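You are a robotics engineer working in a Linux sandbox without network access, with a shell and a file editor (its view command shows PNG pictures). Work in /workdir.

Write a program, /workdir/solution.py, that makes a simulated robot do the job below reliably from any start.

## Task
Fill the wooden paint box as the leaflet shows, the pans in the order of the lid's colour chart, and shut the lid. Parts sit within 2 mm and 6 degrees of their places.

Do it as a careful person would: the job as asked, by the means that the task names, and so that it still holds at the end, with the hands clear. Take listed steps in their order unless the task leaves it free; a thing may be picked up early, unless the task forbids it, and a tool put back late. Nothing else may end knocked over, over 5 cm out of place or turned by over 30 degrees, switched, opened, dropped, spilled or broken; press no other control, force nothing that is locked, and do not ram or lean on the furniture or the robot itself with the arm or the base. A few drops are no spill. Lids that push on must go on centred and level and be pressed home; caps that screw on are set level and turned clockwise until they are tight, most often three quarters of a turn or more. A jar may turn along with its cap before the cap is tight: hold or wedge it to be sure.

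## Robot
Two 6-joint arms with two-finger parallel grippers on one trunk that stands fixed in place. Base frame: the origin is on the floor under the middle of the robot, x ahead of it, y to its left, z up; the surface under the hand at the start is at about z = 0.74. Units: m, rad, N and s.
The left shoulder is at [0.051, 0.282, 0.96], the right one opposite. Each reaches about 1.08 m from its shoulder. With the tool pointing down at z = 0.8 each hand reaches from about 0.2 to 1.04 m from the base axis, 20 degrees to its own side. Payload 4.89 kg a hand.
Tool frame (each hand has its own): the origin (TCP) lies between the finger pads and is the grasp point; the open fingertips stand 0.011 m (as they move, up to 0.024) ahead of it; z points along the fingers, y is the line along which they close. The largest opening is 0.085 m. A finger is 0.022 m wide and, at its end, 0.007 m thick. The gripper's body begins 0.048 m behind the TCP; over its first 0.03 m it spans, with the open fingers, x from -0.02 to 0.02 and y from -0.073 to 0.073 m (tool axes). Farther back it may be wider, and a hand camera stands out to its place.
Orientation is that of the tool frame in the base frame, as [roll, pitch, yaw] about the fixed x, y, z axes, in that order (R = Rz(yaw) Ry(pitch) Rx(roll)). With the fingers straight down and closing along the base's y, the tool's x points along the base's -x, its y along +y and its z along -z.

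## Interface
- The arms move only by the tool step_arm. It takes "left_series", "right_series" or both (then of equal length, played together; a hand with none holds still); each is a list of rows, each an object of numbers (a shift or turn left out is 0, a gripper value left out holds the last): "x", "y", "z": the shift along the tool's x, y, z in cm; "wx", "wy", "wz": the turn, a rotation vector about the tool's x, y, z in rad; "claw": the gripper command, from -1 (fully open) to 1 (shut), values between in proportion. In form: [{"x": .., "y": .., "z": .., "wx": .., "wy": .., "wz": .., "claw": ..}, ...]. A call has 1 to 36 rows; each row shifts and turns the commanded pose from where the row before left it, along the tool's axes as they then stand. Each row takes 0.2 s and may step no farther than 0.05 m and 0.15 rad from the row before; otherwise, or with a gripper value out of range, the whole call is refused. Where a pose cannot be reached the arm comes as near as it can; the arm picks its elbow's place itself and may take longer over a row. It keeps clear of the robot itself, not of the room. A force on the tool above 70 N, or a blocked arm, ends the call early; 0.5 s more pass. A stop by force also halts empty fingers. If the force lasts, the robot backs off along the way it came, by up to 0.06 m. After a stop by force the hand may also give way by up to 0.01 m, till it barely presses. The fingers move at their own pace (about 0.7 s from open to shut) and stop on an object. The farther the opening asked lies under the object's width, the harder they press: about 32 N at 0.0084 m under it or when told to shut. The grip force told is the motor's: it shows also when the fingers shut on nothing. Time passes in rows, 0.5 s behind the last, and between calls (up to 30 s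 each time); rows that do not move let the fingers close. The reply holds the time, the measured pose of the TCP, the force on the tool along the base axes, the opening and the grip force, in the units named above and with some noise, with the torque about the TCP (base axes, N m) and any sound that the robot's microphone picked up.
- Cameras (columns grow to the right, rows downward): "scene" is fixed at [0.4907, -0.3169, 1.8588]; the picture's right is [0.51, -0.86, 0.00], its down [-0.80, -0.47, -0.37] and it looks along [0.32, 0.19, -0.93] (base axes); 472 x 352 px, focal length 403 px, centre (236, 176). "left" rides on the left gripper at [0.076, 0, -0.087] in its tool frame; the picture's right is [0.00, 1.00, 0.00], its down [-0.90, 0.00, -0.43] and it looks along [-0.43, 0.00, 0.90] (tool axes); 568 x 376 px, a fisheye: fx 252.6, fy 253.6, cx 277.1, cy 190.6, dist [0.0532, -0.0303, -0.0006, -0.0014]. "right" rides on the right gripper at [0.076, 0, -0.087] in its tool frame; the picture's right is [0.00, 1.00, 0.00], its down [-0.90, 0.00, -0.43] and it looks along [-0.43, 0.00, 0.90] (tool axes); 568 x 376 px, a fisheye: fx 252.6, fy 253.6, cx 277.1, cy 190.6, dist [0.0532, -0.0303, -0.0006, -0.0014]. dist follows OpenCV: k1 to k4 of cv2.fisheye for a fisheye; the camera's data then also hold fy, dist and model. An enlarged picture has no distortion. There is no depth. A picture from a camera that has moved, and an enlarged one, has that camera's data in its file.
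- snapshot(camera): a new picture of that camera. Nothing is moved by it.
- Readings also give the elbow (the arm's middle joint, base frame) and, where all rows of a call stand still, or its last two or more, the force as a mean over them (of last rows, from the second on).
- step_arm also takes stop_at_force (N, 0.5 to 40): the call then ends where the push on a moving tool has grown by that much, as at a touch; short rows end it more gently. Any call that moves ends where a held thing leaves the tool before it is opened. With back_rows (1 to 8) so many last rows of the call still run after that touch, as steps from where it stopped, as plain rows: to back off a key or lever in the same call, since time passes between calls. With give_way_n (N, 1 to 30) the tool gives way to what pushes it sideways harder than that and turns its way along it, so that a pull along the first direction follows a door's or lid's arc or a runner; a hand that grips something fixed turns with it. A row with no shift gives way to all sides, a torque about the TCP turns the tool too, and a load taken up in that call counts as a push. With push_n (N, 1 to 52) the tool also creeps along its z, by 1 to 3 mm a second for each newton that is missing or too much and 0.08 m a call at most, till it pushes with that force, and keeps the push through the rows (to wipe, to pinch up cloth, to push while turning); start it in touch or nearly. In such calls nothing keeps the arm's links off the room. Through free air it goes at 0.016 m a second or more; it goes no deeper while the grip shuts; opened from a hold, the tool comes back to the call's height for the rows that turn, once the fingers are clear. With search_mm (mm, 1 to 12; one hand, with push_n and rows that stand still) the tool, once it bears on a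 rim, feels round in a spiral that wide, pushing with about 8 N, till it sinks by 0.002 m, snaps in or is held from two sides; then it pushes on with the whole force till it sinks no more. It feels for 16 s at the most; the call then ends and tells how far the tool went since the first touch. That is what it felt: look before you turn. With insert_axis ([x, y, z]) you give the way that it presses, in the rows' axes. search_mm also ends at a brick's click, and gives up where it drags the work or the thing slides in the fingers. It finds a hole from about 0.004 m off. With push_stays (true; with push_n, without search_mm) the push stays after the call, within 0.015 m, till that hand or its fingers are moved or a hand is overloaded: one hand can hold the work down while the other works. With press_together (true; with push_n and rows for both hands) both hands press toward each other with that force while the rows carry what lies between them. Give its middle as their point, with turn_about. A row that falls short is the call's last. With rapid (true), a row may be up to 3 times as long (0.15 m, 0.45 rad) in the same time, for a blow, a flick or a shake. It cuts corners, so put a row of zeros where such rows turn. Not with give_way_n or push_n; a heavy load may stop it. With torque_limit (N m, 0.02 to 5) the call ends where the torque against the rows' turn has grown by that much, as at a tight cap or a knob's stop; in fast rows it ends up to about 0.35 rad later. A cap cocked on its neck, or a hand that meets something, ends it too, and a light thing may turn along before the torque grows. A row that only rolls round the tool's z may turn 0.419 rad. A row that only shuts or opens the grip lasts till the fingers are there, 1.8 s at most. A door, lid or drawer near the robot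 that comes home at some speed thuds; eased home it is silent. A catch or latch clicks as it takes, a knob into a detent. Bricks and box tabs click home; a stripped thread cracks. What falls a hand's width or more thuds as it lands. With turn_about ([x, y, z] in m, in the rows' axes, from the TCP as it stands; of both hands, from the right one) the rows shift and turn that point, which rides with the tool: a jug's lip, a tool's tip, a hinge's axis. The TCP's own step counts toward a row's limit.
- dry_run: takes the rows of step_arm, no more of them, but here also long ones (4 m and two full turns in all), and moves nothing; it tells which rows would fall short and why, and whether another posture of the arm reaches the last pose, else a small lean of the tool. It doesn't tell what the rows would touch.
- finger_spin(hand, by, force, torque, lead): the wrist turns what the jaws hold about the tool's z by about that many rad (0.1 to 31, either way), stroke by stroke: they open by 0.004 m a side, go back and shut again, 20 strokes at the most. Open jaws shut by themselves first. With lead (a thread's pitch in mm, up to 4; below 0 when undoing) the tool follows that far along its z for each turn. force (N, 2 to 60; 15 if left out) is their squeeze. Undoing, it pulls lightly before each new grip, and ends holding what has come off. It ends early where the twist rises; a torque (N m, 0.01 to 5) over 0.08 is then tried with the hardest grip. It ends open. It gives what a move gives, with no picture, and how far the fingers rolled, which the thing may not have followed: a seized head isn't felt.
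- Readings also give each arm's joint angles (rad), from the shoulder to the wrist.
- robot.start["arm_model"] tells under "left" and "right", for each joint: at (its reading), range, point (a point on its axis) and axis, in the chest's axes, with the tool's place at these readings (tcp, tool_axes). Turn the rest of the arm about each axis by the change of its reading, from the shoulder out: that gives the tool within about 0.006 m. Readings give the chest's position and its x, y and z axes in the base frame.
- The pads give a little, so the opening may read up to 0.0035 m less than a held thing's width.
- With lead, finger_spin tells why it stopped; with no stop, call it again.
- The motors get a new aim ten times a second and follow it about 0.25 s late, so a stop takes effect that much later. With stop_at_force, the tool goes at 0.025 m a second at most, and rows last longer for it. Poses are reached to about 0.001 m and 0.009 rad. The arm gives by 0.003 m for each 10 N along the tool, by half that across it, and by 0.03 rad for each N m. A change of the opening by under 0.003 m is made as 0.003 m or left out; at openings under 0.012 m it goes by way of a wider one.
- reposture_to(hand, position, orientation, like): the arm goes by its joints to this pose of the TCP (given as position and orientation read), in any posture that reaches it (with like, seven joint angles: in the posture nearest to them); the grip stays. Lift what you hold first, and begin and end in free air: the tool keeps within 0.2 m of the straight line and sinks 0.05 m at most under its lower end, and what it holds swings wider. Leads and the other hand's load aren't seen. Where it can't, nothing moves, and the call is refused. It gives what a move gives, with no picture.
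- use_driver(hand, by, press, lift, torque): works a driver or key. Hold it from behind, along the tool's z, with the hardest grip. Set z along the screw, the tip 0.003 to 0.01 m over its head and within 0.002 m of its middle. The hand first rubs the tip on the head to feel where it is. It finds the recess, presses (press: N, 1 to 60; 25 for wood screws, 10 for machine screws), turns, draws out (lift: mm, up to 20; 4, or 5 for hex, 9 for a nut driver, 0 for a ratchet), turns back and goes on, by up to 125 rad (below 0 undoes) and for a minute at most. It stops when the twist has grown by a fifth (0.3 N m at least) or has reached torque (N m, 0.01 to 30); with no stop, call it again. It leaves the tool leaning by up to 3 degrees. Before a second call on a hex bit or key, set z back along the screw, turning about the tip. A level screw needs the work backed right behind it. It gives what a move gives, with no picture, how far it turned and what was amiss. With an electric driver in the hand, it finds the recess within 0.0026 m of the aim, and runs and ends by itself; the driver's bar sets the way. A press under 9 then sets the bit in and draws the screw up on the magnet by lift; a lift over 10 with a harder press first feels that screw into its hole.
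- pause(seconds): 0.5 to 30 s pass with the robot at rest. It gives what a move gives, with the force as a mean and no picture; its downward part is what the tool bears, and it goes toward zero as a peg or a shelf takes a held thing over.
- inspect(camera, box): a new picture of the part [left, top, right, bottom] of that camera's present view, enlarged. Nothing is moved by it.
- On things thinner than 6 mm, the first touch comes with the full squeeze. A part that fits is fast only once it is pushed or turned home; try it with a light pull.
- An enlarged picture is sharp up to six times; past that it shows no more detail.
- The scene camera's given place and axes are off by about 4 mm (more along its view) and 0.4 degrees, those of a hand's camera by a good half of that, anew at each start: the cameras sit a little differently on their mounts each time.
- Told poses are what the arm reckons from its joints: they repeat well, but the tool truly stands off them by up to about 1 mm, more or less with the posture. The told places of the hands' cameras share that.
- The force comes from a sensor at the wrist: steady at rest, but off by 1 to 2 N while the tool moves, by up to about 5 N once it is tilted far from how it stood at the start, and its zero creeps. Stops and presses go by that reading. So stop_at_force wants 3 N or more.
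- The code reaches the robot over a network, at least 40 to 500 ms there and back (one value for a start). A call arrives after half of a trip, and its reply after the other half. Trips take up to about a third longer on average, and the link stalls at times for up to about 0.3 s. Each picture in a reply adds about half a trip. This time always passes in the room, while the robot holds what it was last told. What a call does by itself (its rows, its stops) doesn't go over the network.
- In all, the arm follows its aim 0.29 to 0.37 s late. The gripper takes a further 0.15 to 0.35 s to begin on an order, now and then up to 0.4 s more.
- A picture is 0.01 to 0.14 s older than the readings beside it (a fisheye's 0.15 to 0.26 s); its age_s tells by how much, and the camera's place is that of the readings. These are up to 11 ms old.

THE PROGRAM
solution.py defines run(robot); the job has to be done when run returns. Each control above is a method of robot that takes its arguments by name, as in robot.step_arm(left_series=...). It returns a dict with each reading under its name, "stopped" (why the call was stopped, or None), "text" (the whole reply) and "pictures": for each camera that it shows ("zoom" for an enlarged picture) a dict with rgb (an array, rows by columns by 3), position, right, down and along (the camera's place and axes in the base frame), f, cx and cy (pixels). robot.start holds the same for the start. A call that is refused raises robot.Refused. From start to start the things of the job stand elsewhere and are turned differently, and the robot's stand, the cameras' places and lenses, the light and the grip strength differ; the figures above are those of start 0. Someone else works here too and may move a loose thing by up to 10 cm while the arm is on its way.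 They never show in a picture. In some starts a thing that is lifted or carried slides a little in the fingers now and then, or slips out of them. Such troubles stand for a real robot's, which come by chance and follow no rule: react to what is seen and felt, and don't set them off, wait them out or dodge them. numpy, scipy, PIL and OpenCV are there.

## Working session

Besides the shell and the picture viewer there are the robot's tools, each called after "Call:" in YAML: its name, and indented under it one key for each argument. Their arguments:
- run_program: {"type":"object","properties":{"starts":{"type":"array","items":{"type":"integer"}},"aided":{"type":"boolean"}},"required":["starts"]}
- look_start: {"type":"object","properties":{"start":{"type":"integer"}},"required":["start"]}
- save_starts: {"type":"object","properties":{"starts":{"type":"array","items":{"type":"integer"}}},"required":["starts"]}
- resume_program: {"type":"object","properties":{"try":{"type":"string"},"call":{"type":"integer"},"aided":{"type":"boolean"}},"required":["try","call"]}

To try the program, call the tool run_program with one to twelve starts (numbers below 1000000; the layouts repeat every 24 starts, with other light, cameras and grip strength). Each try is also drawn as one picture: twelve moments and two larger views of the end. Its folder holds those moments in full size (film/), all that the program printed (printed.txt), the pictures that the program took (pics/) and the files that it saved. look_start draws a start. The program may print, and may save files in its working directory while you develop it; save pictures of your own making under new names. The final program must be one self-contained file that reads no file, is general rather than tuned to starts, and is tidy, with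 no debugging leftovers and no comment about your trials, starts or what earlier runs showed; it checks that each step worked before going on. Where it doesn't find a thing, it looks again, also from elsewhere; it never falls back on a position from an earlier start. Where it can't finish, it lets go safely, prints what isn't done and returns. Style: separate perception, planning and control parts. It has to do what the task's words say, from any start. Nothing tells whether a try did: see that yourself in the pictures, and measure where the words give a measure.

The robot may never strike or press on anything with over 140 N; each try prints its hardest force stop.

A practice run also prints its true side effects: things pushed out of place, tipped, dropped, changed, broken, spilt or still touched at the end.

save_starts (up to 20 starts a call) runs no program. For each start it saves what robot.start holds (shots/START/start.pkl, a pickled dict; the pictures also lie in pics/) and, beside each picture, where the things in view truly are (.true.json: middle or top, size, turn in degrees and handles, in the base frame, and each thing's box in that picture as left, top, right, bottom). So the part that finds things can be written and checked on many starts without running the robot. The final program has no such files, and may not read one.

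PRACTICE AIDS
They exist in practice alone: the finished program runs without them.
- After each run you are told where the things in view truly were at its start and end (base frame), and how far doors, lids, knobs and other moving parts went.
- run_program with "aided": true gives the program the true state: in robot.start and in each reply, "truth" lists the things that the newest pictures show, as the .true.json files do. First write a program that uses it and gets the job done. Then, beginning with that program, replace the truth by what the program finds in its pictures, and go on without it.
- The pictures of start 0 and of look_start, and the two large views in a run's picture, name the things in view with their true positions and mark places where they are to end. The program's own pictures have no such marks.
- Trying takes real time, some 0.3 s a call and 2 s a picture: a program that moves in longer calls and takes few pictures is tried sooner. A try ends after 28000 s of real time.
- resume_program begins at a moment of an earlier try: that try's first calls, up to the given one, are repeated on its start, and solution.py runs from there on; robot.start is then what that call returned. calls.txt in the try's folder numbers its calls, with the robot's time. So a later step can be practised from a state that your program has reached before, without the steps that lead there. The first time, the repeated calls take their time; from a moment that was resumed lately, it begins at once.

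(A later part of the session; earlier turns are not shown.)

```bash
cd /workdir && cat src/f_job.py
```

```text
# ----------------------------------------------------------------------------
# The job
# ----------------------------------------------------------------------------

class Job:
    TRIES = 10
    SQUEEZE = 9 * MM
    WELL_SEATED, STILL_SEATED = 1.7 * MM, 3 * MM

    def __init__(self, robot):
        self.robot, self.rig = robot, Rig(robot)
        self.world = None
        self.unseen = None
        self.held = None
        self.shut = False

    def do(self):
        self.persist(self.survey)
        for part in self.world.parts:
            self.persist(self.bring_out, part)
        for _ in range(3):
            for part in self.world.parts:
                self.persist(self.put_in, part)
            self.persist(self.check_box)
            if all(part.seated for part in self.world.parts):
                return self.persist(self.shut_lid)
        raise Setback("the parts don't stay in their wells")

    def persist(self, step, *arguments):
        """Repeats a step until it tells that it is done."""
        for _ in range(self.TRIES):
            try:
                self.let_go()
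                if step(*arguments):
                    return
            except Setback as setback:
                print(f"Trying again: {setback}.")
        raise Setback("a step failed time and again")

    def withdraw(self):
        """Takes the hands clear; what is still held is first lowered onto whatever is below."""
        arm = self.rig.arm
        if self.held:
            arm.feel([shift(z=TABLE - place(arm.tool)[2]) @ arm.tool], 4)
            self.release(None)
        if self.world:
            self.rig.park(self.world)

    def undone(self):
        if self.world is None or not self.world.parts:
            return ["the box isn't filled", "the lid isn't shut"]
        return ([f"the {part.name} isn't in its place" for part in self.world.parts if not part.seated]
                + ([] if self.shut else ["the lid isn't shut"]))

    # --- Finding things ---

    def sweep(self, leaflet):
        """Views of the whole table from above."""
        views = []
        self.rig.glide("right", parked("right"))
        for side in SIDES:
            for tool in survey_poses(side, leaflet):
                self.rig.glide(side, tool)
                self.rig.arm.calibrate()
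                views.append(self.rig.arm.look())
            self.rig.glide(side, parked(side))
        return views

    def survey(self):
        first = [View(picture, camera_pose(picture), white_balance(picture))
                 for picture in self.robot.start["pictures"].values()]
        views = self.sweep(find_leaflet(first))
        leaflet, box = find_leaflet(first + views), find_box(views)
        if leaflet is None or box is None:
            raise Setback("the box or the leaflet doesn't show")
        world = self.world = World(*table_borders(first + views), leaflet, box)
        paints = read_chart(first + views, box, world.lid) or self.read_chart()
        wells = [(f"{paint} pan", PAN, well) for paint, well in zip(paints, PAN_WELLS)]
        wells += [(kind.name, kind, well) for kind, well in OTHER_WELLS.items()]
        behind_lid = apply(box, [0, 0.16, 0])
        world.parts = [Part(name, kind, shift(*well, kind.size[2] / 2 - kind.well_depth), behind_lid)
                       for name, kind, well in wells]
        self.unseen = table_cells(world)
        self.take_in(views)
        return True

    def read_chart(self):
        lid = lid_pose(self.world.box, self.world.lid)
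        view = self.look_at(apply(lid, patch(0.09, 0.06, -2 * MM)), -lid[:3, 2])
        paints = view and read_chart([view], self.world.box, self.world.lid)
        self.rig.park(self.world)
        if not paints:
            raise Setback("the colour chart can't be read")
        return paints

    def look_at(self, points, facing=Z):
        """A view of these points; None if no hand gets to see them."""
        arm = self.rig.go_to_any(self.world, plan_looks(self.world, points, self.rig.tools(), facing), WIDE_OPEN)
        return arm and arm.look()

    def take_in(self, views):
        """Notes the loose parts that show in the views, and what of the table these cover."""
        sightings = []
        for view in views:
            sightings += find_parts(view, self.world)
            self.unseen = overlooked(view, self.world, self.unseen)
        self.world.note(distinct(sightings))

    def lose(self, part, where):
        part.pose, part.seated, part.last_seen = None, False, where
        self.unseen = table_cells(self.world)

    def look_around(self, part):
        """Looks from three sides at where a part was last; tells whether it shows there, however it lies."""
        spot, views = np.r_[part.last_seen[:2], BOX_TOP] + patch(0.01, 0.01), []
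        for way in heading(self.rig.arm.tool) + np.array([0, 120, 240]) * DEG:
            view = self.look_at(spot, unit(np.array([np.cos(way), np.sin(way), 1.4])))
            if view:
                views.append(view)
                self.take_in([view])
            if part.pose is not None:
                return True
        part.pose = find_fallen(views, self.world, part)
        part.seated = part.pose is not None and part.sits(inverse(self.world.box) @ part.pose, self.WELL_SEATED)
        return part.pose is not None

    def search(self, part):
        """Looks from one place after another, outward from where the part was, and behind the lid."""
        if self.look_around(part):
            return
        for radius, lid in ((0.15, self.world.lid), (0.15, LID_UPRIGHT), (2, LID_OPEN), (2, LID_UPRIGHT)):
            cells = self.unseen[length(self.unseen - part.last_seen) < radius]
            if len(cells):
                self.swing_lid(lid)
            while len(cells):
                cell = cells[length(cells - part.last_seen).argmin()]
                cells = cells[length(cells - cell) > 0.025]
                view = self.look_at(cell + patch(0.02, 0.02))
                if view:
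                    self.take_in([view])
                    cells = overlooked(view, self.world, cells)
                if part.pose is not None:
                    return
        self.lose(part, part.last_seen)
        raise Setback(f"the {part.name} doesn't show")

    def measure_box(self, views, blockers=()):
        """The box's exact pose as these views have it."""
        box = fit_box(views, self.world, blockers)
        if box is None:
            self.search_box()
            raise Setback("the box isn't where it was")
        self.world.box = shift(*place(box)[:2], BOX_TOP) @ turn(heading(box) * Z)
        return box

    def search_box(self):
        """Draws the hand back step by step until the box shows."""
        arm = self.rig.arm
        contents = [part_block(part.kind, part.seat) for part in self.world.parts if part.seated]
        for _ in range(3):
            arm.move([arm.tool @ shift(z=-0.05)], most_shift=0.015)
            box = find_box([arm.look()], contents)
            if box is not None:
                self.world.box = box
                return

    # --- Moving parts ---

    def bring_out(self, part):
        """Sees to it that a part lies where it can be taken while the lid is wide open."""
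        if part.seated or part.pose is not None and lid_for(self.world, part) == LID_OPEN:
            return True
        self.advance(part)
        return False

    def put_in(self, part):
        if not part.seated:
            self.advance(part)
        return part.seated

    def advance(self, part):
        """Takes a part into its well, or to a place from which it can go there."""
        if part.pose is None:
            self.search(part)
            return
        self.swing_lid(lid_for(self.world, part) or self.world.lid)
        transfer = self.aim(part)
        self.pick(part, transfer)
        if transfer.spot is None:
            self.seat(part, transfer.seat)
        else:
            self.set_down(transfer.spot)
        part.misses.clear()

    def aim(self, part):
        """Brings a hand above a part and looks where exactly it lies; tells how to take it."""
        for _ in range(4):
            before, transfer = part.pose, plan_transfer(self.world, part)
            if transfer is None:
                self.lose(part, place(before))
                raise Setback(f"no hand gets at the {part.name}")
            side, grasp = transfer[:2]
            part.misses.append((side, before @ grasp.tool))
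            arm = self.rig.go(self.world, side, approach(before @ grasp.tool)[0], grasp.opening)
            part.pose = find_again(arm.look_at(part.kind), self.world, part)
            if part.pose is None:
                self.lose(part, place(before))
                raise Setback(f"the {part.name} isn't where it was")
            change = inverse(before) @ part.pose
            if (length(place(change)) < 8 * MM and abs(heading(change)) < 10 * DEG
                    and Space(self.world, side, part).just_allows(approach(part.pose @ grasp.tool), grasp.opening)):
                return transfer
            part.misses.pop()
        raise Setback(f"the {part.name} doesn't keep its place")

    def pick(self, part, transfer):
        arm, grasp, pose = self.rig.arm, transfer.grasp, part.pose
        tool, eye = pose @ grasp.tool, place(arm.tool @ arm.mount)
        arm.move([approach(tool)[0], tool @ shift(z=-0.02)], most_shift=0.015)
        if arm.feel([tool @ shift(z=-0.017), tool], 5) and length(place(arm.tool) - place(tool)) > 2 * MM:
            arm.move(approach(tool)[:1])
            self.lose(part, place(pose))
            raise Setback(f"the fingers met something at the {part.name}")
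        arm.grip(min(grasp.width - self.SQUEEZE, min(part.kind.size[:2]) - 2 * MM))
        if not min(part.kind.size[:2]) - 5 * MM < arm.width < grasp.width + 3 * MM:
            arm.grip(grasp.opening)
            arm.move(approach(tool)[:1])
            raise Setback(f"the fingers didn't get the {part.name}")
        part.pose, self.held = None, Hold(part, grasp, pose, eye, arm.tool)
        arm.move(lift(tool, part.kind, pose), most_shift=0.015)

    def carry(self, target):
        """Carries the held part to above its target."""
        part, grasp = self.held[:2]
        hover = descent(target @ grasp.tool, part.kind.size[2])[0]
        load = part_block(part.kind, inverse(grasp.tool))
        return self.rig.go(self.world, self.rig.arm.side, hover, grasp.width, load)

    def release(self, pose):
        part, self.held, arm = self.held.part, None, self.rig.arm
        arm.grip(release_opening(arm.width + MM))
        part.pose = pose
        arm.move([shift(z=part.kind.size[2] + HOVER) @ arm.tool], most_shift=0.012)

    def set_down(self, spot):
        arm, tool = self.carry(spot), spot @ self.held.grasp.tool
        hover = arm.tool
        arm.feel([shift(z=0.02) @ tool, shift(z=-0.5 * MM) @ tool], 4, most_shift=3 * MM)
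        if place(arm.tool)[2] > place(tool)[2] + 0.011:
            arm.move([hover])
            self.take_in([arm.look()])
            raise Setback("something lies where the part was to go")
        self.release(spot)

    def insert(self, seat):
        """Lowers the held part from above its well into it; tells whether it went in."""
        arm, kind = self.rig.arm, self.held.part.kind
        views, hover = arm.look_at(kind), arm.tool
        box = self.measure_box(views, [part_block(kind, hover @ self.held.in_hand()).grown(2 * MM)])
        held = fit_held(views, kind, self.held.in_hand(place(box)[2] - BOX_TOP))
        if held is None:
            raise Setback(f"the {self.held.part.name} doesn't show between the fingers")
        home, mouth = (box @ shift(z=up) @ seat @ inverse(held) for up in (0, kind.well_depth))
        home = shift(z=max(place(box)[2] + 0.5 * MM - lowest_point(home, arm.width), -0.5 * MM)) @ home
        arm.move([shift(z=0.012) @ mouth, shift(z=4 * MM) @ mouth], most_shift=8 * MM)
        arm.feel([shift(z=3 * MM) @ mouth, home], 8, most_shift=2 * MM)
        if kind is not BRUSH and place(arm.tool)[2] > place(home)[2] + 1.6 * MM:
            arm.wiggle_down()
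        if place(arm.tool)[2] < place(home)[2] + 2.5 * MM:
            return True
        arm.move([shift(z=0.01) @ arm.tool, shift(z=3 * MM) @ hover], most_shift=0.012)
        return False

    def seat(self, part, seat):
        arm = self.carry(self.world.box @ seat)
        if not any(self.insert(seat) for _ in range(2)):
            raise Setback(f"the {part.name} doesn't go into its well")
        self.release(self.world.box @ seat)
        views = arm.look_at(part.kind)
        pose = fit_seated(views, self.world, self.measure_box(views), part)
        part.seated = part.sits(pose, self.WELL_SEATED)
        if pose is None:
            self.lose(part, place(part.pose))
        if not part.seated:
            raise Setback(f"the {part.name} doesn't sit well")

    def let_go(self):
        """Puts down on the table what the hand still holds."""
        if self.held is None:
            return
        (part, grasp), arm = self.held[:2], self.rig.arm
        arm.grip(0)
        if arm.width < 5 * MM:
            self.held = None
            return self.lose(part, arm.shortly_before())
        spot = plan_spot(self.world, part, arm.side, grasp, arm.tool @ inverse(grasp.tool))
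        if spot is None:
            raise Setback(f"there is no room to put the {part.name} down")
        self.set_down(spot)

    # --- The box and its lid ---

    def check_box(self):
        """Looks whether every part still sits in its well."""
        view = self.look_at(apply(self.world.box, patch(0.11, 0.07, 0.01)))
        if view is None:
            raise Setback("no hand gets a look into the box")
        box = self.measure_box([view])
        for part in self.world.parts:
            if not part.sits(fit_seated([view], self.world, box, part), self.STILL_SEATED):
                self.lose(part, place(box @ part.seat))
        return True

    def lead_lid(self, goal):
        """Leads the lid by its free edge, held loosely between the fingers."""
        swing = next(plan_swings(self.world, goal), None)
        if swing is None:
            raise Setback("no hand gets at the lid")
        arm = self.rig.go(self.world, swing.side, swing.tools[0], swing.widths[0])
        arm.move([swing.tools[0], swing.tools[1] @ shift(z=-0.03)], most_shift=0.015)
        blocked = arm.feel(swing.tools[1:-1], 10, swing.widths[1:-1], 8 * MM)
        arm.move([arm.tool @ shift(z=-STAND_OFF)], most_shift=8 * MM)
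        self.robot.pause(seconds=2)
        angle = lid_angle(arm.look(), self.world.box)
        self.world.lid = goal if angle is None else angle
        if blocked:
            raise Setback("the lid doesn't give way")

    def swing_lid(self, goal):
        if abs(self.world.lid - goal) > 5 * DEG:
            self.lead_lid(goal)
        if abs(self.world.lid - goal) > 5 * DEG:
            raise Setback("the lid doesn't stand as it should")

    def shut_lid(self):
        self.swing_lid(0)
        top = apply(self.world.box, [0, -0.06, 2 * LID.half[2]])
        arm = self.rig.go_to_any(self.world, plan_presses(self.world, top, self.rig.tools()), 0)
        if arm is None:
            raise Setback("no hand gets at the lid")
        above = arm.tool
        gap = lowest_point(above, 0) - top[2]
        arm.feel([shift(z=-gap - 4 * MM) @ above], 6, most_shift=2 * MM)
        self.shut = lowest_point(arm.tool, 0) < top[2] + 2.5 * MM
        arm.move([above])
        return self.shut


def run(robot):
    job = Job(robot)
    for step in (job.do, job.withdraw):
        try:
            step()
        except Setback as setback:
            print(f"Giving up: {setback}.")
    print("Not done: " + "; ".join(job.undone()) + "." if job.undone() else "The box is filled and shut.")
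```

```bash
cd /workdir && cat src/c_perception.py
```

```text
# ----------------------------------------------------------------------------
# Perception
# ----------------------------------------------------------------------------

class View:
    """A picture together with the camera that took it."""

    def __init__(self, picture, pose, balance, tool=None, hand=()):
        self.pose, self.eye, self.tool, self.hand = pose, place(pose), tool, list(hand)
        self.focal = np.array([picture["f"], picture.get("fy", picture["f"])])
        self.centre = np.array([picture["cx"], picture["cy"]])
        self.fisheye = picture["dist"] if picture.get("model") == "fisheye" else None
        self.rgb = (picture["rgb"] * balance).astype(np.float32)
        self.size = np.array(self.rgb.shape[1::-1])
        most, least = self.rgb.max(axis=2), self.rgb.min(axis=2)
        red, blue = self.rgb[..., 0], self.rgb[..., 2]
        self.channels = {"light": most, "white": 2 * least - most, "warm": 60 * (red - blue) / (red + blue + 10)}

    def without_hand(self):
        """The same view, for things that lie against the fingers and aren't hidden by them."""
        view = copy.copy(self)
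        view.hand = []
        return view

    def project(self, points):
        local = (points - self.eye) @ self.pose[:3, :3]
        radius = length(local[..., :2]) + 1e-12
        angle = np.minimum(np.arctan2(radius, local[..., 2]), 1.5)
        if self.fisheye is None:
            spread = np.tan(angle)
        else:
            spread = angle * np.polyval([*self.fisheye[::-1], 1], angle ** 2)
        return self.centre + self.focal * local[..., :2] * (spread / radius)[..., None]

    def frames(self, points):
        """Tells for each point whether it lies within the picture."""
        pixels = self.project(points)
        inside = ((pixels > 2) & (pixels < self.size - 3)).all(axis=-1)
        return inside if self.fisheye is None else inside & (length((pixels - self.centre) / self.focal) < 1.08)

    def sees(self, points, blockers=()):
        """Tells for each point whether it lies within the picture and isn't hidden."""
        seen = self.frames(points)
        for block in [*self.hand, *blockers]:
            seen[seen] = ~block.hides(self.eye, points[seen])
        return seen

    def sample(self, image, points):
        pixels = self.project(points).astype(np.float32)
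        return cv2.remap(image, pixels[..., 0], pixels[..., 1], cv2.INTER_LINEAR,
                         borderMode=cv2.BORDER_REPLICATE)

    def colour(self, points):
        return np.median(self.sample(self.rgb, points[None])[0], axis=0)

    def pixel_size(self, points):
        return length(points - self.eye) / self.focal[0]


def camera_pose(picture):
    axes = np.column_stack([picture["right"], picture["down"], picture["along"]])
    return frame(Rotation.from_matrix(axes).as_matrix(), picture["position"])


def white_balance(picture):
    """Gains that make the grey of the table and the walls neutral."""
    rgb = picture["rgb"].reshape(-1, 3).astype(float)
    grey = np.median(rgb[(rgb.min(axis=1) > 0.65 * rgb.max(axis=1)) & (rgb.min(axis=1) > 50)], axis=0)
    return grey.mean() / grey


# --- Outlines: the edges that a thing shows to an eye, in the thing's frame ---

# Points on edges, the edges' directions and the side that is darker in the channel.
# The form is "step", "either" (a step one way or the other) or "ridge" (a bright line).
Edges = namedtuple("Edges", "points along darker channel form")


def edges(pieces, channel, form="step"):
    return Edges(*(np.concatenate(column) for column in zip(*pieces)), channel, form)


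def line(start, end, darker, spacing=1.5 * MM):
    start, end = np.array(start, float), np.array(end, float)
    count = max(2, round(length(end - start) / spacing))
    points = start + np.outer((np.arange(count) + 0.5) / count, end - start)
    return points, np.tile(unit(end - start), (count, 1)), np.tile(darker, (count, 1))


def rectangle_sides(half_x, half_y, corner=2.5 * MM):
    """Start, end and outward direction of each side, short of the corners."""
    for s in (-1, 1):
        yield np.array([s * half_x, corner - half_y, 0]), np.array([s * half_x, half_y - corner, 0]), s * X
        yield np.array([corner - half_x, s * half_y, 0]), np.array([half_x - corner, s * half_y, 0]), s * Y


def circle(centre, radius, count=48):
    angles = np.arange(count) * 2 * np.pi / count
    outward = np.column_stack([np.cos(angles), np.sin(angles), 0 * angles])
    return centre + radius * outward, np.cross(Z, outward), -outward


def placed(outline, pose):
    """The outline of a thing that stands at this pose within another."""
    axes = pose[:3, :3].T
    return lambda eye: [group._replace(points=apply(pose, group.points), along=group.along @ axes,
                                       darker=group.darker @ axes) for group in outline(apply(inverse(pose), eye))]


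def box_outline(eye):
    mouths = [(well, 14.8 * MM, 20.8 * MM) for well in PAN_WELLS]
    mouths += [(OTHER_WELLS[WAX], 22.9 * MM, 13.9 * MM), (OTHER_WELLS[BRUSH], 88.5 * MM, 9.3 * MM)]
    pieces = [line(a + [*well, 0], b + [*well, 0], -out, 4 * MM)
              for well, half_x, half_y in mouths for a, b, out in rectangle_sides(half_x, half_y)]
    pieces += [line(a, b, out, 3 * MM) for a, b, out in rectangle_sides(*BOX.half[:2]) if out[1] <= 0]
    pieces.append(circle([*OTHER_WELLS[CUP], 0], 23.8 * MM, 36))
    return [edges(pieces, "light")]


def lid_outline(eye):
    """In a frame on the hinge: the edges along which the lid stands out from what is behind it."""
    lid, pieces = LID.moved(shift(y=-LID.half[1])), []
    for face, other in ((-Y, Z), (-Y, -Z), (X, Z), (X, -Z), (-X, Z), (-X, -Z)):
        middle = place(lid.pose) + (face + other) * lid.half
        if ((eye - middle) @ face) * ((eye - middle) @ other) < 0:
            half = np.cross(face, other) * (lid.half - 5 * MM)
            pieces.append(line(middle - half, middle + half, -unit(face + other), 4 * MM))
    return [edges(pieces, "white")]


def foot_edges(kind, eye, rounding):
    """The lower edges of those upright faces of a part that the eye sees well."""
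    half = np.array(kind.size) / 2
    return [rounded_edge(a - half[2] * Z, b - half[2] * Z, out, -Z, rounding, eye)
            for a, b, out in rectangle_sides(*half[:2]) if unit(eye - a) @ out > 0.15]


def rounded_edge(start, end, face, other_face, radius, eye):
    """The line along which a rounded edge between two faces bounds the thing for the eye."""
    grazed = unit(np.cross(end - start, eye - start))
    grazed *= np.sign(grazed @ (face + other_face))
    inset = radius * (grazed - face - other_face)
    return line(start + inset, end + inset, grazed)


def pan_outline(eye):
    half_x, half_y, top = np.array(PAN.size) / 2
    paint = [line(a + top * Z, b + top * Z, -out)
             for a, b, out in rectangle_sides(half_x - 1.35 * MM, half_y - 1.35 * MM, 1.5 * MM)]
    rim = [line(a + top * Z, b + top * Z, out) for a, b, out in rectangle_sides(half_x, half_y) if (eye - a) @ out < 0]
    return [edges(paint, "white"), edges(rim + foot_edges(PAN, eye, 0.5 * MM), "white")]


def wax_outline(eye):
    half_x, half_y, top = np.array(WAX.size) / 2
    rounding = 1.8 * MM
    upper = [rounded_edge(a + top * Z, b + top * Z, out, Z, rounding, eye)
             for a, b, out in rectangle_sides(half_x, half_y) if unit(eye - a) @ out <= 0.15]
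    return [edges(upper + foot_edges(WAX, eye, rounding), "white")]


def cup_outline(eye):
    radius, _, top = np.array(CUP.size) / 2
    points, along, inward = circle((1.2 * MM - top) * Z, radius - MM)
    at_rim = points + (eye - points) * (top - points[:, 2:]) / (eye[2] - points[:, 2:])
    shown = length(at_rim[:, :2]) < radius - 3 * MM
    return [edges([circle(top * Z, radius - 0.5 * MM, 72)], "light", "ridge"),
            edges([(points[shown], along[shown], -inward[shown])], "light", "either")]


def brush_outline(eye):
    across = unit(np.cross(eye, X))
    up = np.cross(X, across)

    def sides(profile, spacing):
        return [line((x0 * X + s * r0 * across) * MM, (x1 * X + s * r1 * across) * MM, -s * across, spacing)
                for (x0, r0), (x1, r1) in zip(profile, profile[1:]) for s in (-1, 1)]

    def band(x, radius, darker):
        middle = (x * X + radius * up) * MM
        return line(middle - 2 * MM * across, middle + 2 * MM * across, darker, 0.4 * MM)

    handle = sides([(-78, 7), (22, 7)], 5 * MM)
    hair = sides([(60, 4.65), (66, 4.95), (72, 4.35), (78, 2.85), (82, 1.45)], 1.5 * MM)
    ferrule = [band(34, 5, -X), band(58, 4.2, X)]
    butt = band(-85, 5 if eye[0] > -0.085 else -5, X)
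    return [edges(handle, "light"), edges(hair + ferrule, "white"), edges([butt], "light")]


def finger_outline(width):
    tip, pieces = tip_reach(width), []
    for s in (-1, 1):
        y = s * (width / 2 - 0.1 * MM)
        pieces += [line([-5 * MM, y, tip], [5 * MM, y, tip], -Z, 0.5 * MM),
                   line([-0.011, y, tip - 0.006], [-0.011, y, tip - 0.03], X, MM),
                   line([0.0101, y + s * MM, tip - 0.0021], [0.0101, y + s * 5 * MM, tip - 0.0021], -Z, 0.3 * MM)]
    return [edges(pieces, "light")]


def leaflet_outline(eye):
    sheet = turn(-SHEET_SLOPE * Y) @ shift(SHEET_HEIGHT / 2)
    return [edges([line(apply(sheet, a), apply(sheet, b), sheet[:3, :3] @ out, 8 * MM)
                   for a, b, out in rectangle_sides(SHEET_HEIGHT / 2, SHEET_WIDTH / 2)], "light")]


OUTLINES = {PAN: pan_outline, WAX: wax_outline, CUP: cup_outline, BRUSH: brush_outline}


def upper_outline(kind):
    """What shows of a part's outline in a well too, which hides its foot and is as dark as the brush."""
    def outline(eye):
        groups = OUTLINES[kind](eye)
        if kind is BRUSH:
            return [groups[0]._replace(channel="warm"), *groups[1:]]
        return [Edges(*(column[(group.points[:, 2] > 0) | (kind is CUP)] for column in group[:3]), *group[3:])
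                for group in groups]
    return outline


# --- Fitting an outline to a picture ---

# support: the share of the visible outline that lies on edges; shown: the share that is visible.
Fit = namedtuple("Fit", "pose support shown")


def find_edges(view, pose, group, reach, blockers):
    """For each visible point: the point, the way across its edge, and how far off the picture's edge is."""
    points = apply(pose, group.points)
    seen = view.sees(points, blockers)
    if not seen.any():
        return np.empty((0, 3)), np.empty((0, 3)), np.empty(0)
    points, axes = points[seen], pose[:3, :3]
    across = unit(np.cross(group.along[seen] @ axes.T, points - view.eye))
    across *= np.sign((across * (group.darker[seen] @ axes.T)).sum(axis=1))[:, None]
    step = np.median(view.pixel_size(points)) / 2
    reach = max(reach, 3 * step)
    count = int(reach / step) + 4
    offsets = np.arange(-count, count + 1) * step
    probes = points[:, None] + offsets[:, None] * across[:, None]
    profile = view.sample(view.channels[group.channel], probes)
    if group.form == "ridge":
        sigma = max(1.5, 0.35 * MM / step)
        strength = -gaussian_filter1d(profile, sigma, axis=1, order=2, mode="nearest") * sigma ** 2
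    else:
        strength = -gaussian_filter1d(profile, 1.5, axis=1, order=1, mode="nearest")
    if group.form == "either":
        strength = np.abs(strength)
    strength /= view.sample(view.channels["light"], probes).mean(axis=1, keepdims=True) + 20
    before, here, after = strength[:, :-2], strength[:, 1:-1], strength[:, 2:]
    peaks = np.where((here >= before) & (here > after) & (here > 0.012), here, 0)
    best = (np.arange(len(points)),
            (np.sqrt(peaks) * np.exp(-0.5 * (offsets[1:-1] / reach) ** 2)).argmax(axis=1))
    bend = np.minimum(before[best] - 2 * here[best] + after[best], -1e-9)
    found = offsets[1:-1][best[1]] + step * (before[best] - after[best]) / (2 * bend)
    return group.points[seen], across @ axes, np.where(peaks[best] > 0, found, np.nan)


def fit(views, outline, guess, slack, reach, blockers=()):
    """Moves an outline from the guess onto the pictures' edges, which are within reach of it.

    slack is how far the guess may be off: along, then about, each of the thing's axes.
    """
    stiffness = 1 / (np.array(slack) + 1e-6) ** 2
    pixel = max(view.pixel_size(place(guess)) for view in views)
    tolerance = max(0.45 * MM, 1.4 * pixel)
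    moved, pose = np.zeros(6), guess
    for span in (*np.geomspace(reach, 1.5 * tolerance, 4), 1.5 * tolerance):
        groups = [(view, group) for view in views for group in outline(apply(inverse(pose), view.eye))]
        found = [find_edges(view, pose, group, span, blockers) for view, group in groups]
        points, across, offsets = (np.concatenate(column) for column in zip(*found))
        valid = np.isfinite(offsets)
        if valid.sum() < 8:
            return Fit(guess, 0.0, 0.0)
        slopes = np.hstack([across, np.cross(points, across)])[valid]
        change = np.zeros(6)
        for scale in np.geomspace(2 * span, max(span / 3, tolerance), 6):
            errors = offsets[valid] - slopes @ change
            weighted = slopes.T / (tolerance * (1 + (errors / scale) ** 2)) ** 2
            change = np.linalg.solve(weighted @ slopes + np.diag(stiffness),
                                     weighted @ offsets[valid] - stiffness * moved)
        moved += change
        pose = pose @ shift(*change[:3]) @ turn(change[3:])
    return Fit(pose, (np.abs(errors) < tolerance).sum() / len(points),
               len(points) / sum(len(group.points) for _, group in groups))


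def level_slack(distance, angle):
    return distance, distance, 0, 0, 0, angle


def free_slack(distance, angle):
    return (distance,) * 3 + (angle,) * 3


# --- Searching a plane for an outline ---

class Plan:
    """A picture redrawn on a square of a plane, as if seen from straight above that."""

    def __init__(self, view, plane, radius, cell, blockers=()):
        self.plane, self.cell = plane, cell
        count = cv2.getOptimalDFTSize(int(2 * radius / cell))
        steps = (np.arange(count) - count / 2) * cell
        self.points = apply(plane, steps[:, None, None] * X + steps[None, :, None] * Y)
        coarse = view.sees(self.points[1::3, 1::3], blockers).astype(np.float32)
        self.seen = cv2.resize(coarse, (count, count)) > 0.9
        blur = 0.4 * cell / view.pixel_size(place(plane)) + 0.01
        stack = cv2.GaussianBlur(np.dstack(list(view.channels.values())), (0, 0), blur)
        self.channels = dict(zip(view.channels, cv2.split(view.sample(stack, self.points))))

    def directions(self, channel, signed):
        """The way to the darker side at each cell as a complex number, near 1 long on an edge."""
        smooth = cv2.GaussianBlur(self.channels[channel], (0, 0), 0.7)
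        along_x, along_y = np.gradient(smooth)
        slope = -(along_x + 1j * along_y)
        faint = 0.025 * (cv2.blur(self.channels["light"], (15, 15)) + 20)
        ways = slope / np.hypot(np.abs(slope), faint) * self.seen
< truncated lines 319-337 >
...core = sum(scores) / len(radii)
            best_angle[score > best] = angle
            best = np.maximum(best, score)
        rows, columns = np.nonzero((best >= cv2.dilate(best, np.ones((9, 9)))) & (best > least))
        cells = sorted(zip(rows, columns), key=lambda cell: -best[cell])[:most]
        return [(best[cell], frame(self.plane[:3, :3], self.points[cell]) @ turn(best_angle[cell] * Z))
                for cell in cells]


def patch(half_x, half_y, z=0.0):
    return np.array([(x, y, z) for x in np.linspace(-half_x, half_x, 5) for y in np.linspace(-half_y, half_y, 5)])


def footprint(view, height):
    """The level plane at this height, centred where the view shows the most of it."""
    ahead = view.pose[:3, 2] if view.tool is None else unit(view.pose[:3, 2] - 0.4 * view.pose[:3, 1])
    x, y, _ = view.eye + ahead * (height - view.eye[2]) / min(ahead[2], -0.3)
    return shift(x, y, height)


# --- The room and the box ---

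def calibrated_mount(view, width):
    """The camera's true pose in the tool's frame, from where the fingertips show; None if they don't."""
    slack = free_slack(4 * MM, 0.1 * DEG)
    found = fit([view.without_hand()], lambda eye: finger_outline(width), view.tool, slack, 7 * MM)
    return inverse(found.pose) @ view.pose if found.support > 0.75 else None


def table_edge(views, normal, candidates, stretch):
    """Of the candidate positions along the normal, that of the straight border of the table."""
    points = TABLE * Z + candidates[:, None, None] * normal + np.linspace(*stretch, 40)[:, None] * (X + Y - normal)
    total, count = np.zeros(len(candidates)), np.full(len(candidates), 15.0)
    for view in views:
        before, after = (view.sample(view.channels["white"], points + s * 0.008 * normal) for s in (-1, 1))
        seen = view.sees(points)
        total += (np.tanh((after - before) / 12) * seen).sum(axis=1)
        count += seen.sum(axis=1)
    return candidates[np.abs(total / count).argmax()]


def table_borders(views):
    """The x of the table's front edge and of the wall behind it, and the y of the wall to its right."""
    return (table_edge(views, X, np.arange(0.3, 0.6, 0.004), (-0.4, 0.4)),
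            table_edge(views, X, np.arange(1.1, 1.4, 0.004), (0.0, 0.5)),
            table_edge(views, Y, np.arange(-1.0, -0.6, 0.004), (0.5, 0.9)))


def find_leaflet(views):
    """The pose at which the sheet's border stands out best in all the views; None if it doesn't."""
    group, = leaflet_outline(None)
    points, darker = group.points[::4], group.darker[::4]

    def best_of(xs, ys, angles, gap):
        origins = np.array([(x, y, TABLE) for x in xs for y in ys])
        choices = []
        for angle in angles:
            spin = turn(angle * Z)
            border = origins[:, None] + apply(spin, points)
            total, count = 0, 20
            for view in views:
                inner, outer = (view.sample(view.channels["light"], border + s * gap * apply(spin, darker))
                                for s in (-1, 1))
                seen = view.frames(border) & (np.minimum(inner, outer) > 45)
                total += (np.tanh((inner - outer) / 25) * seen).sum(axis=1)
                count += seen.sum(axis=1)
            best = (total / count).argmax()
            choices.append(((total / count)[best], *origins[best, :2], angle))
        return max(choices)

    _, x, y, angle = best_of(np.arange(0.8, 1.15, 0.015), np.arange(-0.7, 0.5, 0.02),
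                             np.arange(-20, 21, 5) * DEG, 0.012)
    near = np.arange(-0.02, 0.021, 0.004)
    score, x, y, angle = best_of(x + near, y + near, angle + np.arange(-4, 5) * DEG, 0.005)
    return shift(x, y, TABLE) @ turn(angle * Z) if score > 0.3 else None


def find_box(views, contents=()):
    """The pose of the open box, anywhere in the views; contents are blocks in its frame."""
    fits = []
    for view in views:
        plan = Plan(view, footprint(view, BOX_TOP), 0.4, 2.5 * MM)
        for _, guess in plan.matches(box_outline(None), 2 * np.pi, 0.08, 4):
            blockers = [LID.moved(lid_pose(guess, LID_OPEN))] + [block.moved(guess) for block in contents]
            found = fit([view], box_outline, guess, level_slack(0.01, 3 * DEG), 4 * MM, blockers)
            if found.support > 0.6 and found.shown > 0.3:
                fits.append((found.support * found.shown / view.pixel_size(place(guess)), found.pose))
    return max(fits, key=lambda entry: entry[0])[1] if fits else None


def fit_box(views, world, blockers=()):
    """The exact pose of the box near where it is known to stand; None if it isn't there."""
    contents = [placed(OUTLINES[part.kind], part.seat) for part in world.parts if part.seated and part.kind is PAN]
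    blockers = [*blockers, world.lid_block(), *(block.grown(-MM) for block in world.part_blocks())]

    def outline(eye):
        return [group for each in (box_outline, *contents) for group in each(eye)]

    slack = 5 * MM, 5 * MM, 0.5 * MM, 0.1 * DEG, 0.1 * DEG, 2 * DEG
    found = max((fit(views, outline, world.box, slack, reach, blockers) for reach in (2 * MM, 6 * MM)),
                key=lambda found: found.support)
    return found.pose if found.support > 0.55 else None


def lid_angle(view, box):
    """How far the lid stands open; None if it doesn't show.

    The box has the outline of a shut lid, so of angles that fit alike the wider one counts.
    """
    def opening(found):
        return -turn_vector(inverse(hinge) @ found.pose)[0]

    hinge = box @ shift(y=BOX.half[1])
    fits = [fit([view], lid_outline, hinge @ turn(-angle * DEG * X), (MM, MM, 0, 5 * DEG, 0, 0.5 * DEG), 7 * MM)
            for angle in range(0, 131, 5)]
    best = max(fits, key=lambda found: found.support * min(found.shown / 0.3, 1) + 0.2 * opening(found))
    return opening(best) if best.support > 0.5 else None


def chart_colours(views, box, angle):
    """The colour of each spot of the lid's chart, lit so that the card is white; NaN where none is seen."""
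    lid = lid_pose(box, angle)
    colours, sharpness = np.full((len(PAN_WELLS), 3), np.nan), np.zeros(len(PAN_WELLS))
    for i, (x, y) in enumerate(PAN_WELLS):
        spot = apply(lid @ shift(x, -y, CHART_DEPTH), patch(5 * MM, 9 * MM))
        card = apply(lid @ shift(x, -0.017, CHART_DEPTH), patch(8 * MM, 4 * MM))
        for view in views:
            facing = unit(spot[12] - view.eye) @ lid[:3, 2]
            detail = facing / view.pixel_size(spot[12])
            if facing > 0.4 and detail > sharpness[i] and view.sees(np.vstack([spot, card])).all():
                colours[i], sharpness[i] = view.colour(spot) * 235 / (view.colour(card).mean() + 1), detail
    return colours


def paint_distances(colour):
    """How unlike each of the paints a colour is; its lightness counts for little."""
    def features(rgb):
        rgb = np.asarray(rgb, float) + 4
        return np.r_[rgb / rgb.sum(), 0.12 * np.log(rgb.max())]
    return np.array([length(features(colour) - features(paint)) for paint in PAINTS.values()])


def read_chart(views, box, angle):
    """The names of the paints in the order of the wells; None if the chart can't be read."""
    colours = chart_colours(views, box, angle)
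    if np.isnan(colours).any():
        return None
    distances = np.array([paint_distances(colour) for colour in colours])
    spots, paints = linear_sum_assignment(distances)
    return [list(PAINTS)[i] for i in paints] if distances[spots, paints].mean() < 0.12 else None


# --- The parts ---

Sighting = namedtuple("Sighting", "name pose quality")


def identify(views, kind, pose):
    """The name of the part that shows at this pose; None if it doesn't look like one of its kind."""
    def colour(points):
        points = apply(pose, points)
        return max(views, key=lambda view: view.frames(points).sum()).colour(points)

    def border(outward, z):
        sides = rectangle_sides(half_x + outward, half_y + outward)
        return np.vstack([line(a, b, out)[0] for a, b, out in sides]) + z * Z

    half_x, half_y, top = np.array(kind.size) / 2
    ground = colour(border(0.012, 0))
    if kind is PAN:
        white, paint = colour(border(-0.7 * MM, top)), colour(patch(7 * MM, 12 * MM, top))
        distances = paint_distances(paint * 215 / max(white.max(), 1.8 * ground.min(), 1))
        if distances.min() < 0.16 and white.min() > 0.45 * white.max() and white.min() > 0.7 * ground.min():
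            return list(PAINTS)[distances.argmin()] + " pan"
    elif kind is WAX:
        face = colour(patch(15 * MM, 7 * MM, top))
        if face.min() > 0.75 * face.max() and face.min() > 1.3 * ground.min():
            return kind.name
    elif kind is CUP:
        inside = colour(patch(13 * MM, 13 * MM, top))
        if inside.min() > 0.65 * inside.max() and inside.max() > 0.45 * ground.max():
            return kind.name
    else:
        handle, ferrule, hair = (colour(patch(half, 2 * MM, 4 * MM) + x * X)
                                 for x, half in ((0, 0.025), (0.046, 0.008), (0.067, 0.004)))
        if hair[0] > 1.6 * hair[2] and ferrule.min() > 1.3 * handle.min() and handle[0] < 1.3 * handle[2] + 6:
            return kind.name
    return None


def matches_on(view, kind, floor, radius, blockers, most):
    """The scores and poses of what looks like a part of this kind standing on a plane."""
    groups = OUTLINES[kind](10 * Z)[:3 if kind is BRUSH else 1]
    rise = groups[0].points[:, 2].mean()
    cell = np.clip(view.pixel_size(place(floor)), MM, 1.5 * MM) * (1.7 if kind is BRUSH else 1)
    plan = Plan(view, floor @ shift(z=kind.size[2] / 2 + rise), radius + kind.size[0] / 2, cell, blockers)
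    return [(score, pose @ shift(z=-rise)) for score, pose in plan.matches(groups, kind.period, 0.3, most)]


def sightings_at(views, kind, guesses, blockers, least_support):
    """The parts of a kind that show near these poses."""
    slack = level_slack(4 * MM, 8 * DEG * (kind is not CUP))
    for guess in guesses:
        outline = OUTLINES[kind] if lies_flat(kind, guess) else upper_outline(kind)
        found = fit(views, outline, guess, slack, 2.5 * MM, blockers)
        name = identify(views, kind, found.pose) if found.support > least_support and found.shown > 0.4 else None
        if name:
            quality = found.support ** 2 * found.shown / (views[0].pixel_size(place(found.pose)) + MM)
            yield Sighting(name, found.pose, quality)


def find_parts(view, world):
    """The parts that a view shows standing on the table. The shiny cup matches poorly but fits well."""
    floor, radius, blockers = footprint(view, TABLE), min(0.3, 1.1 * (view.eye[2] - TABLE)), world.blockers()
    for kind in KINDS:
        least_score, least_support = (0.5, 0.75) if kind is CUP else (0.79, 0.45)
        matches = matches_on(view, kind, floor, radius, blockers, 14 if kind is PAN else 8)
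        guesses = [pose for score, pose in matches if score > least_score]
        yield from sightings_at([view], kind, guesses, blockers, least_support)


def find_again(views, world, part):
    """The exact pose of a part that lies about where it was; None if it doesn't."""
    kind, blockers = part.kind, world.tall_blocks()
    floor = part.pose @ shift(z=-kind.size[2] / 2)
    guesses = [pose for view in views for _, pose in matches_on(view, kind, floor, 0.035, blockers, 5)]
    for sighting in distinct(sightings_at(views, kind, [part.pose] + guesses, blockers, 0.55)):
        if sighting.name == part.name:
            return nearest_alike(kind, sighting.pose, part.pose)
    return None


def find_fallen(views, world, part):
    """The pose of a part that lies askew or on other things near where it was last seen; None if it doesn't show.

    The views have to be from several sides.
    """
    kind, blockers, guesses = part.kind, world.tall_blocks(), []
    tilts = leans(8) if kind is BRUSH else leans(15, 30, 45)
    for view, lean, height in itertools.product(views, tilts, (-0.015, 0, 0.015, 0.03, 0.045)):
        floor = shift(*part.last_seen[:2], TABLE) @ turn(lean) @ shift(z=height)
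        if unit(view.eye - place(floor)) @ floor[:3, 2] > 0.6:
            guesses += [(score, pose) for score, pose in matches_on(view, kind, floor, 0.07, blockers, 8)
                        if 0 < place(pose)[2] - TABLE < 0.055 and identify([view], kind, pose) == part.name]
    slack = np.array(free_slack(8 * MM, 12 * DEG)) * [1, 1, 1, kind is not BRUSH, 1, kind is not CUP]
    blockers += [block.grown(-MM) for block in world.part_blocks(part)]
    fits = []
    for _, guess in sorted(guesses, key=lambda guess: -guess[0])[:40]:
        facing = [view for view in views if unit(view.eye - place(guess)) @ guess[:3, 2] > 0.3]
        if len(facing) > 1:
            found = fit(facing, upper_outline(kind), guess, slack, 5 * MM, blockers)
            if found.shown > 0.5 and any(identify([view], kind, found.pose) == part.name for view in facing):
                fits.append(found)
    best = max(fits, key=lambda found: found.support, default=Fit(None, 0, 0))
    return best.pose if best.support > 0.6 else None


def distinct(sightings):
    """The best sighting of each part and at each place."""
    kept = []
    for sighting in sorted(sightings, key=lambda sighting: -sighting.quality):
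        if all(sighting.name != other.name and length(place(sighting.pose) - place(other.pose)) > 0.018
               for other in kept):
            kept.append(sighting)
    return kept


def fit_held(views, kind, expected):
    """The pose in the tool's frame of the held part, which may have slid down; None if it doesn't show."""
    def fit_from(slide):
        found = fit(bare, OUTLINES[kind], tool @ expected @ shift(z=-slide), slack, 2.5 * MM)
        return found._replace(support=found.support - 10 * slide)

    bare, tool = [view.without_hand() for view in views], views[0].tool
    slack = 0.1 * MM, 0.1 * MM, 3 * MM, 0, 0.5 * DEG, 2 * DEG * (kind is not CUP)
    best = max(map(fit_from, (0, 3 * MM, 6 * MM)), key=lambda found: found.support)
    return inverse(tool) @ best.pose if best.support > 0.4 else None


def fit_seated(views, world, box, part):
    """The pose in the box's frame of a part that lies level in or near its well; None if it doesn't show so."""
    blockers = [world.lid_block(), *(block.grown(-MM) for block in world.part_blocks(part))]
    slack = level_slack(3 * MM, 3 * MM / max(part.kind.size) * (part.kind is not CUP))
    found = fit(views, upper_outline(part.kind), box @ part.seat, slack, 2.5 * MM, blockers)
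    return inverse(box) @ found.pose if found.support > 0.55 else None


def overlooked(view, world, cells):
    """Those of the places on the table at which the view wouldn't show a part well."""
    around = cells[:, None] + 0.018 * np.array([X, -X, Y, -Y])
    shown = view.sees(around, world.tall_blocks()).all(axis=1)
    return cells[~(shown & (view.pixel_size(cells) < 1.8 * MM) & (unit(view.eye - cells)[:, 2] > 0.55))]
```

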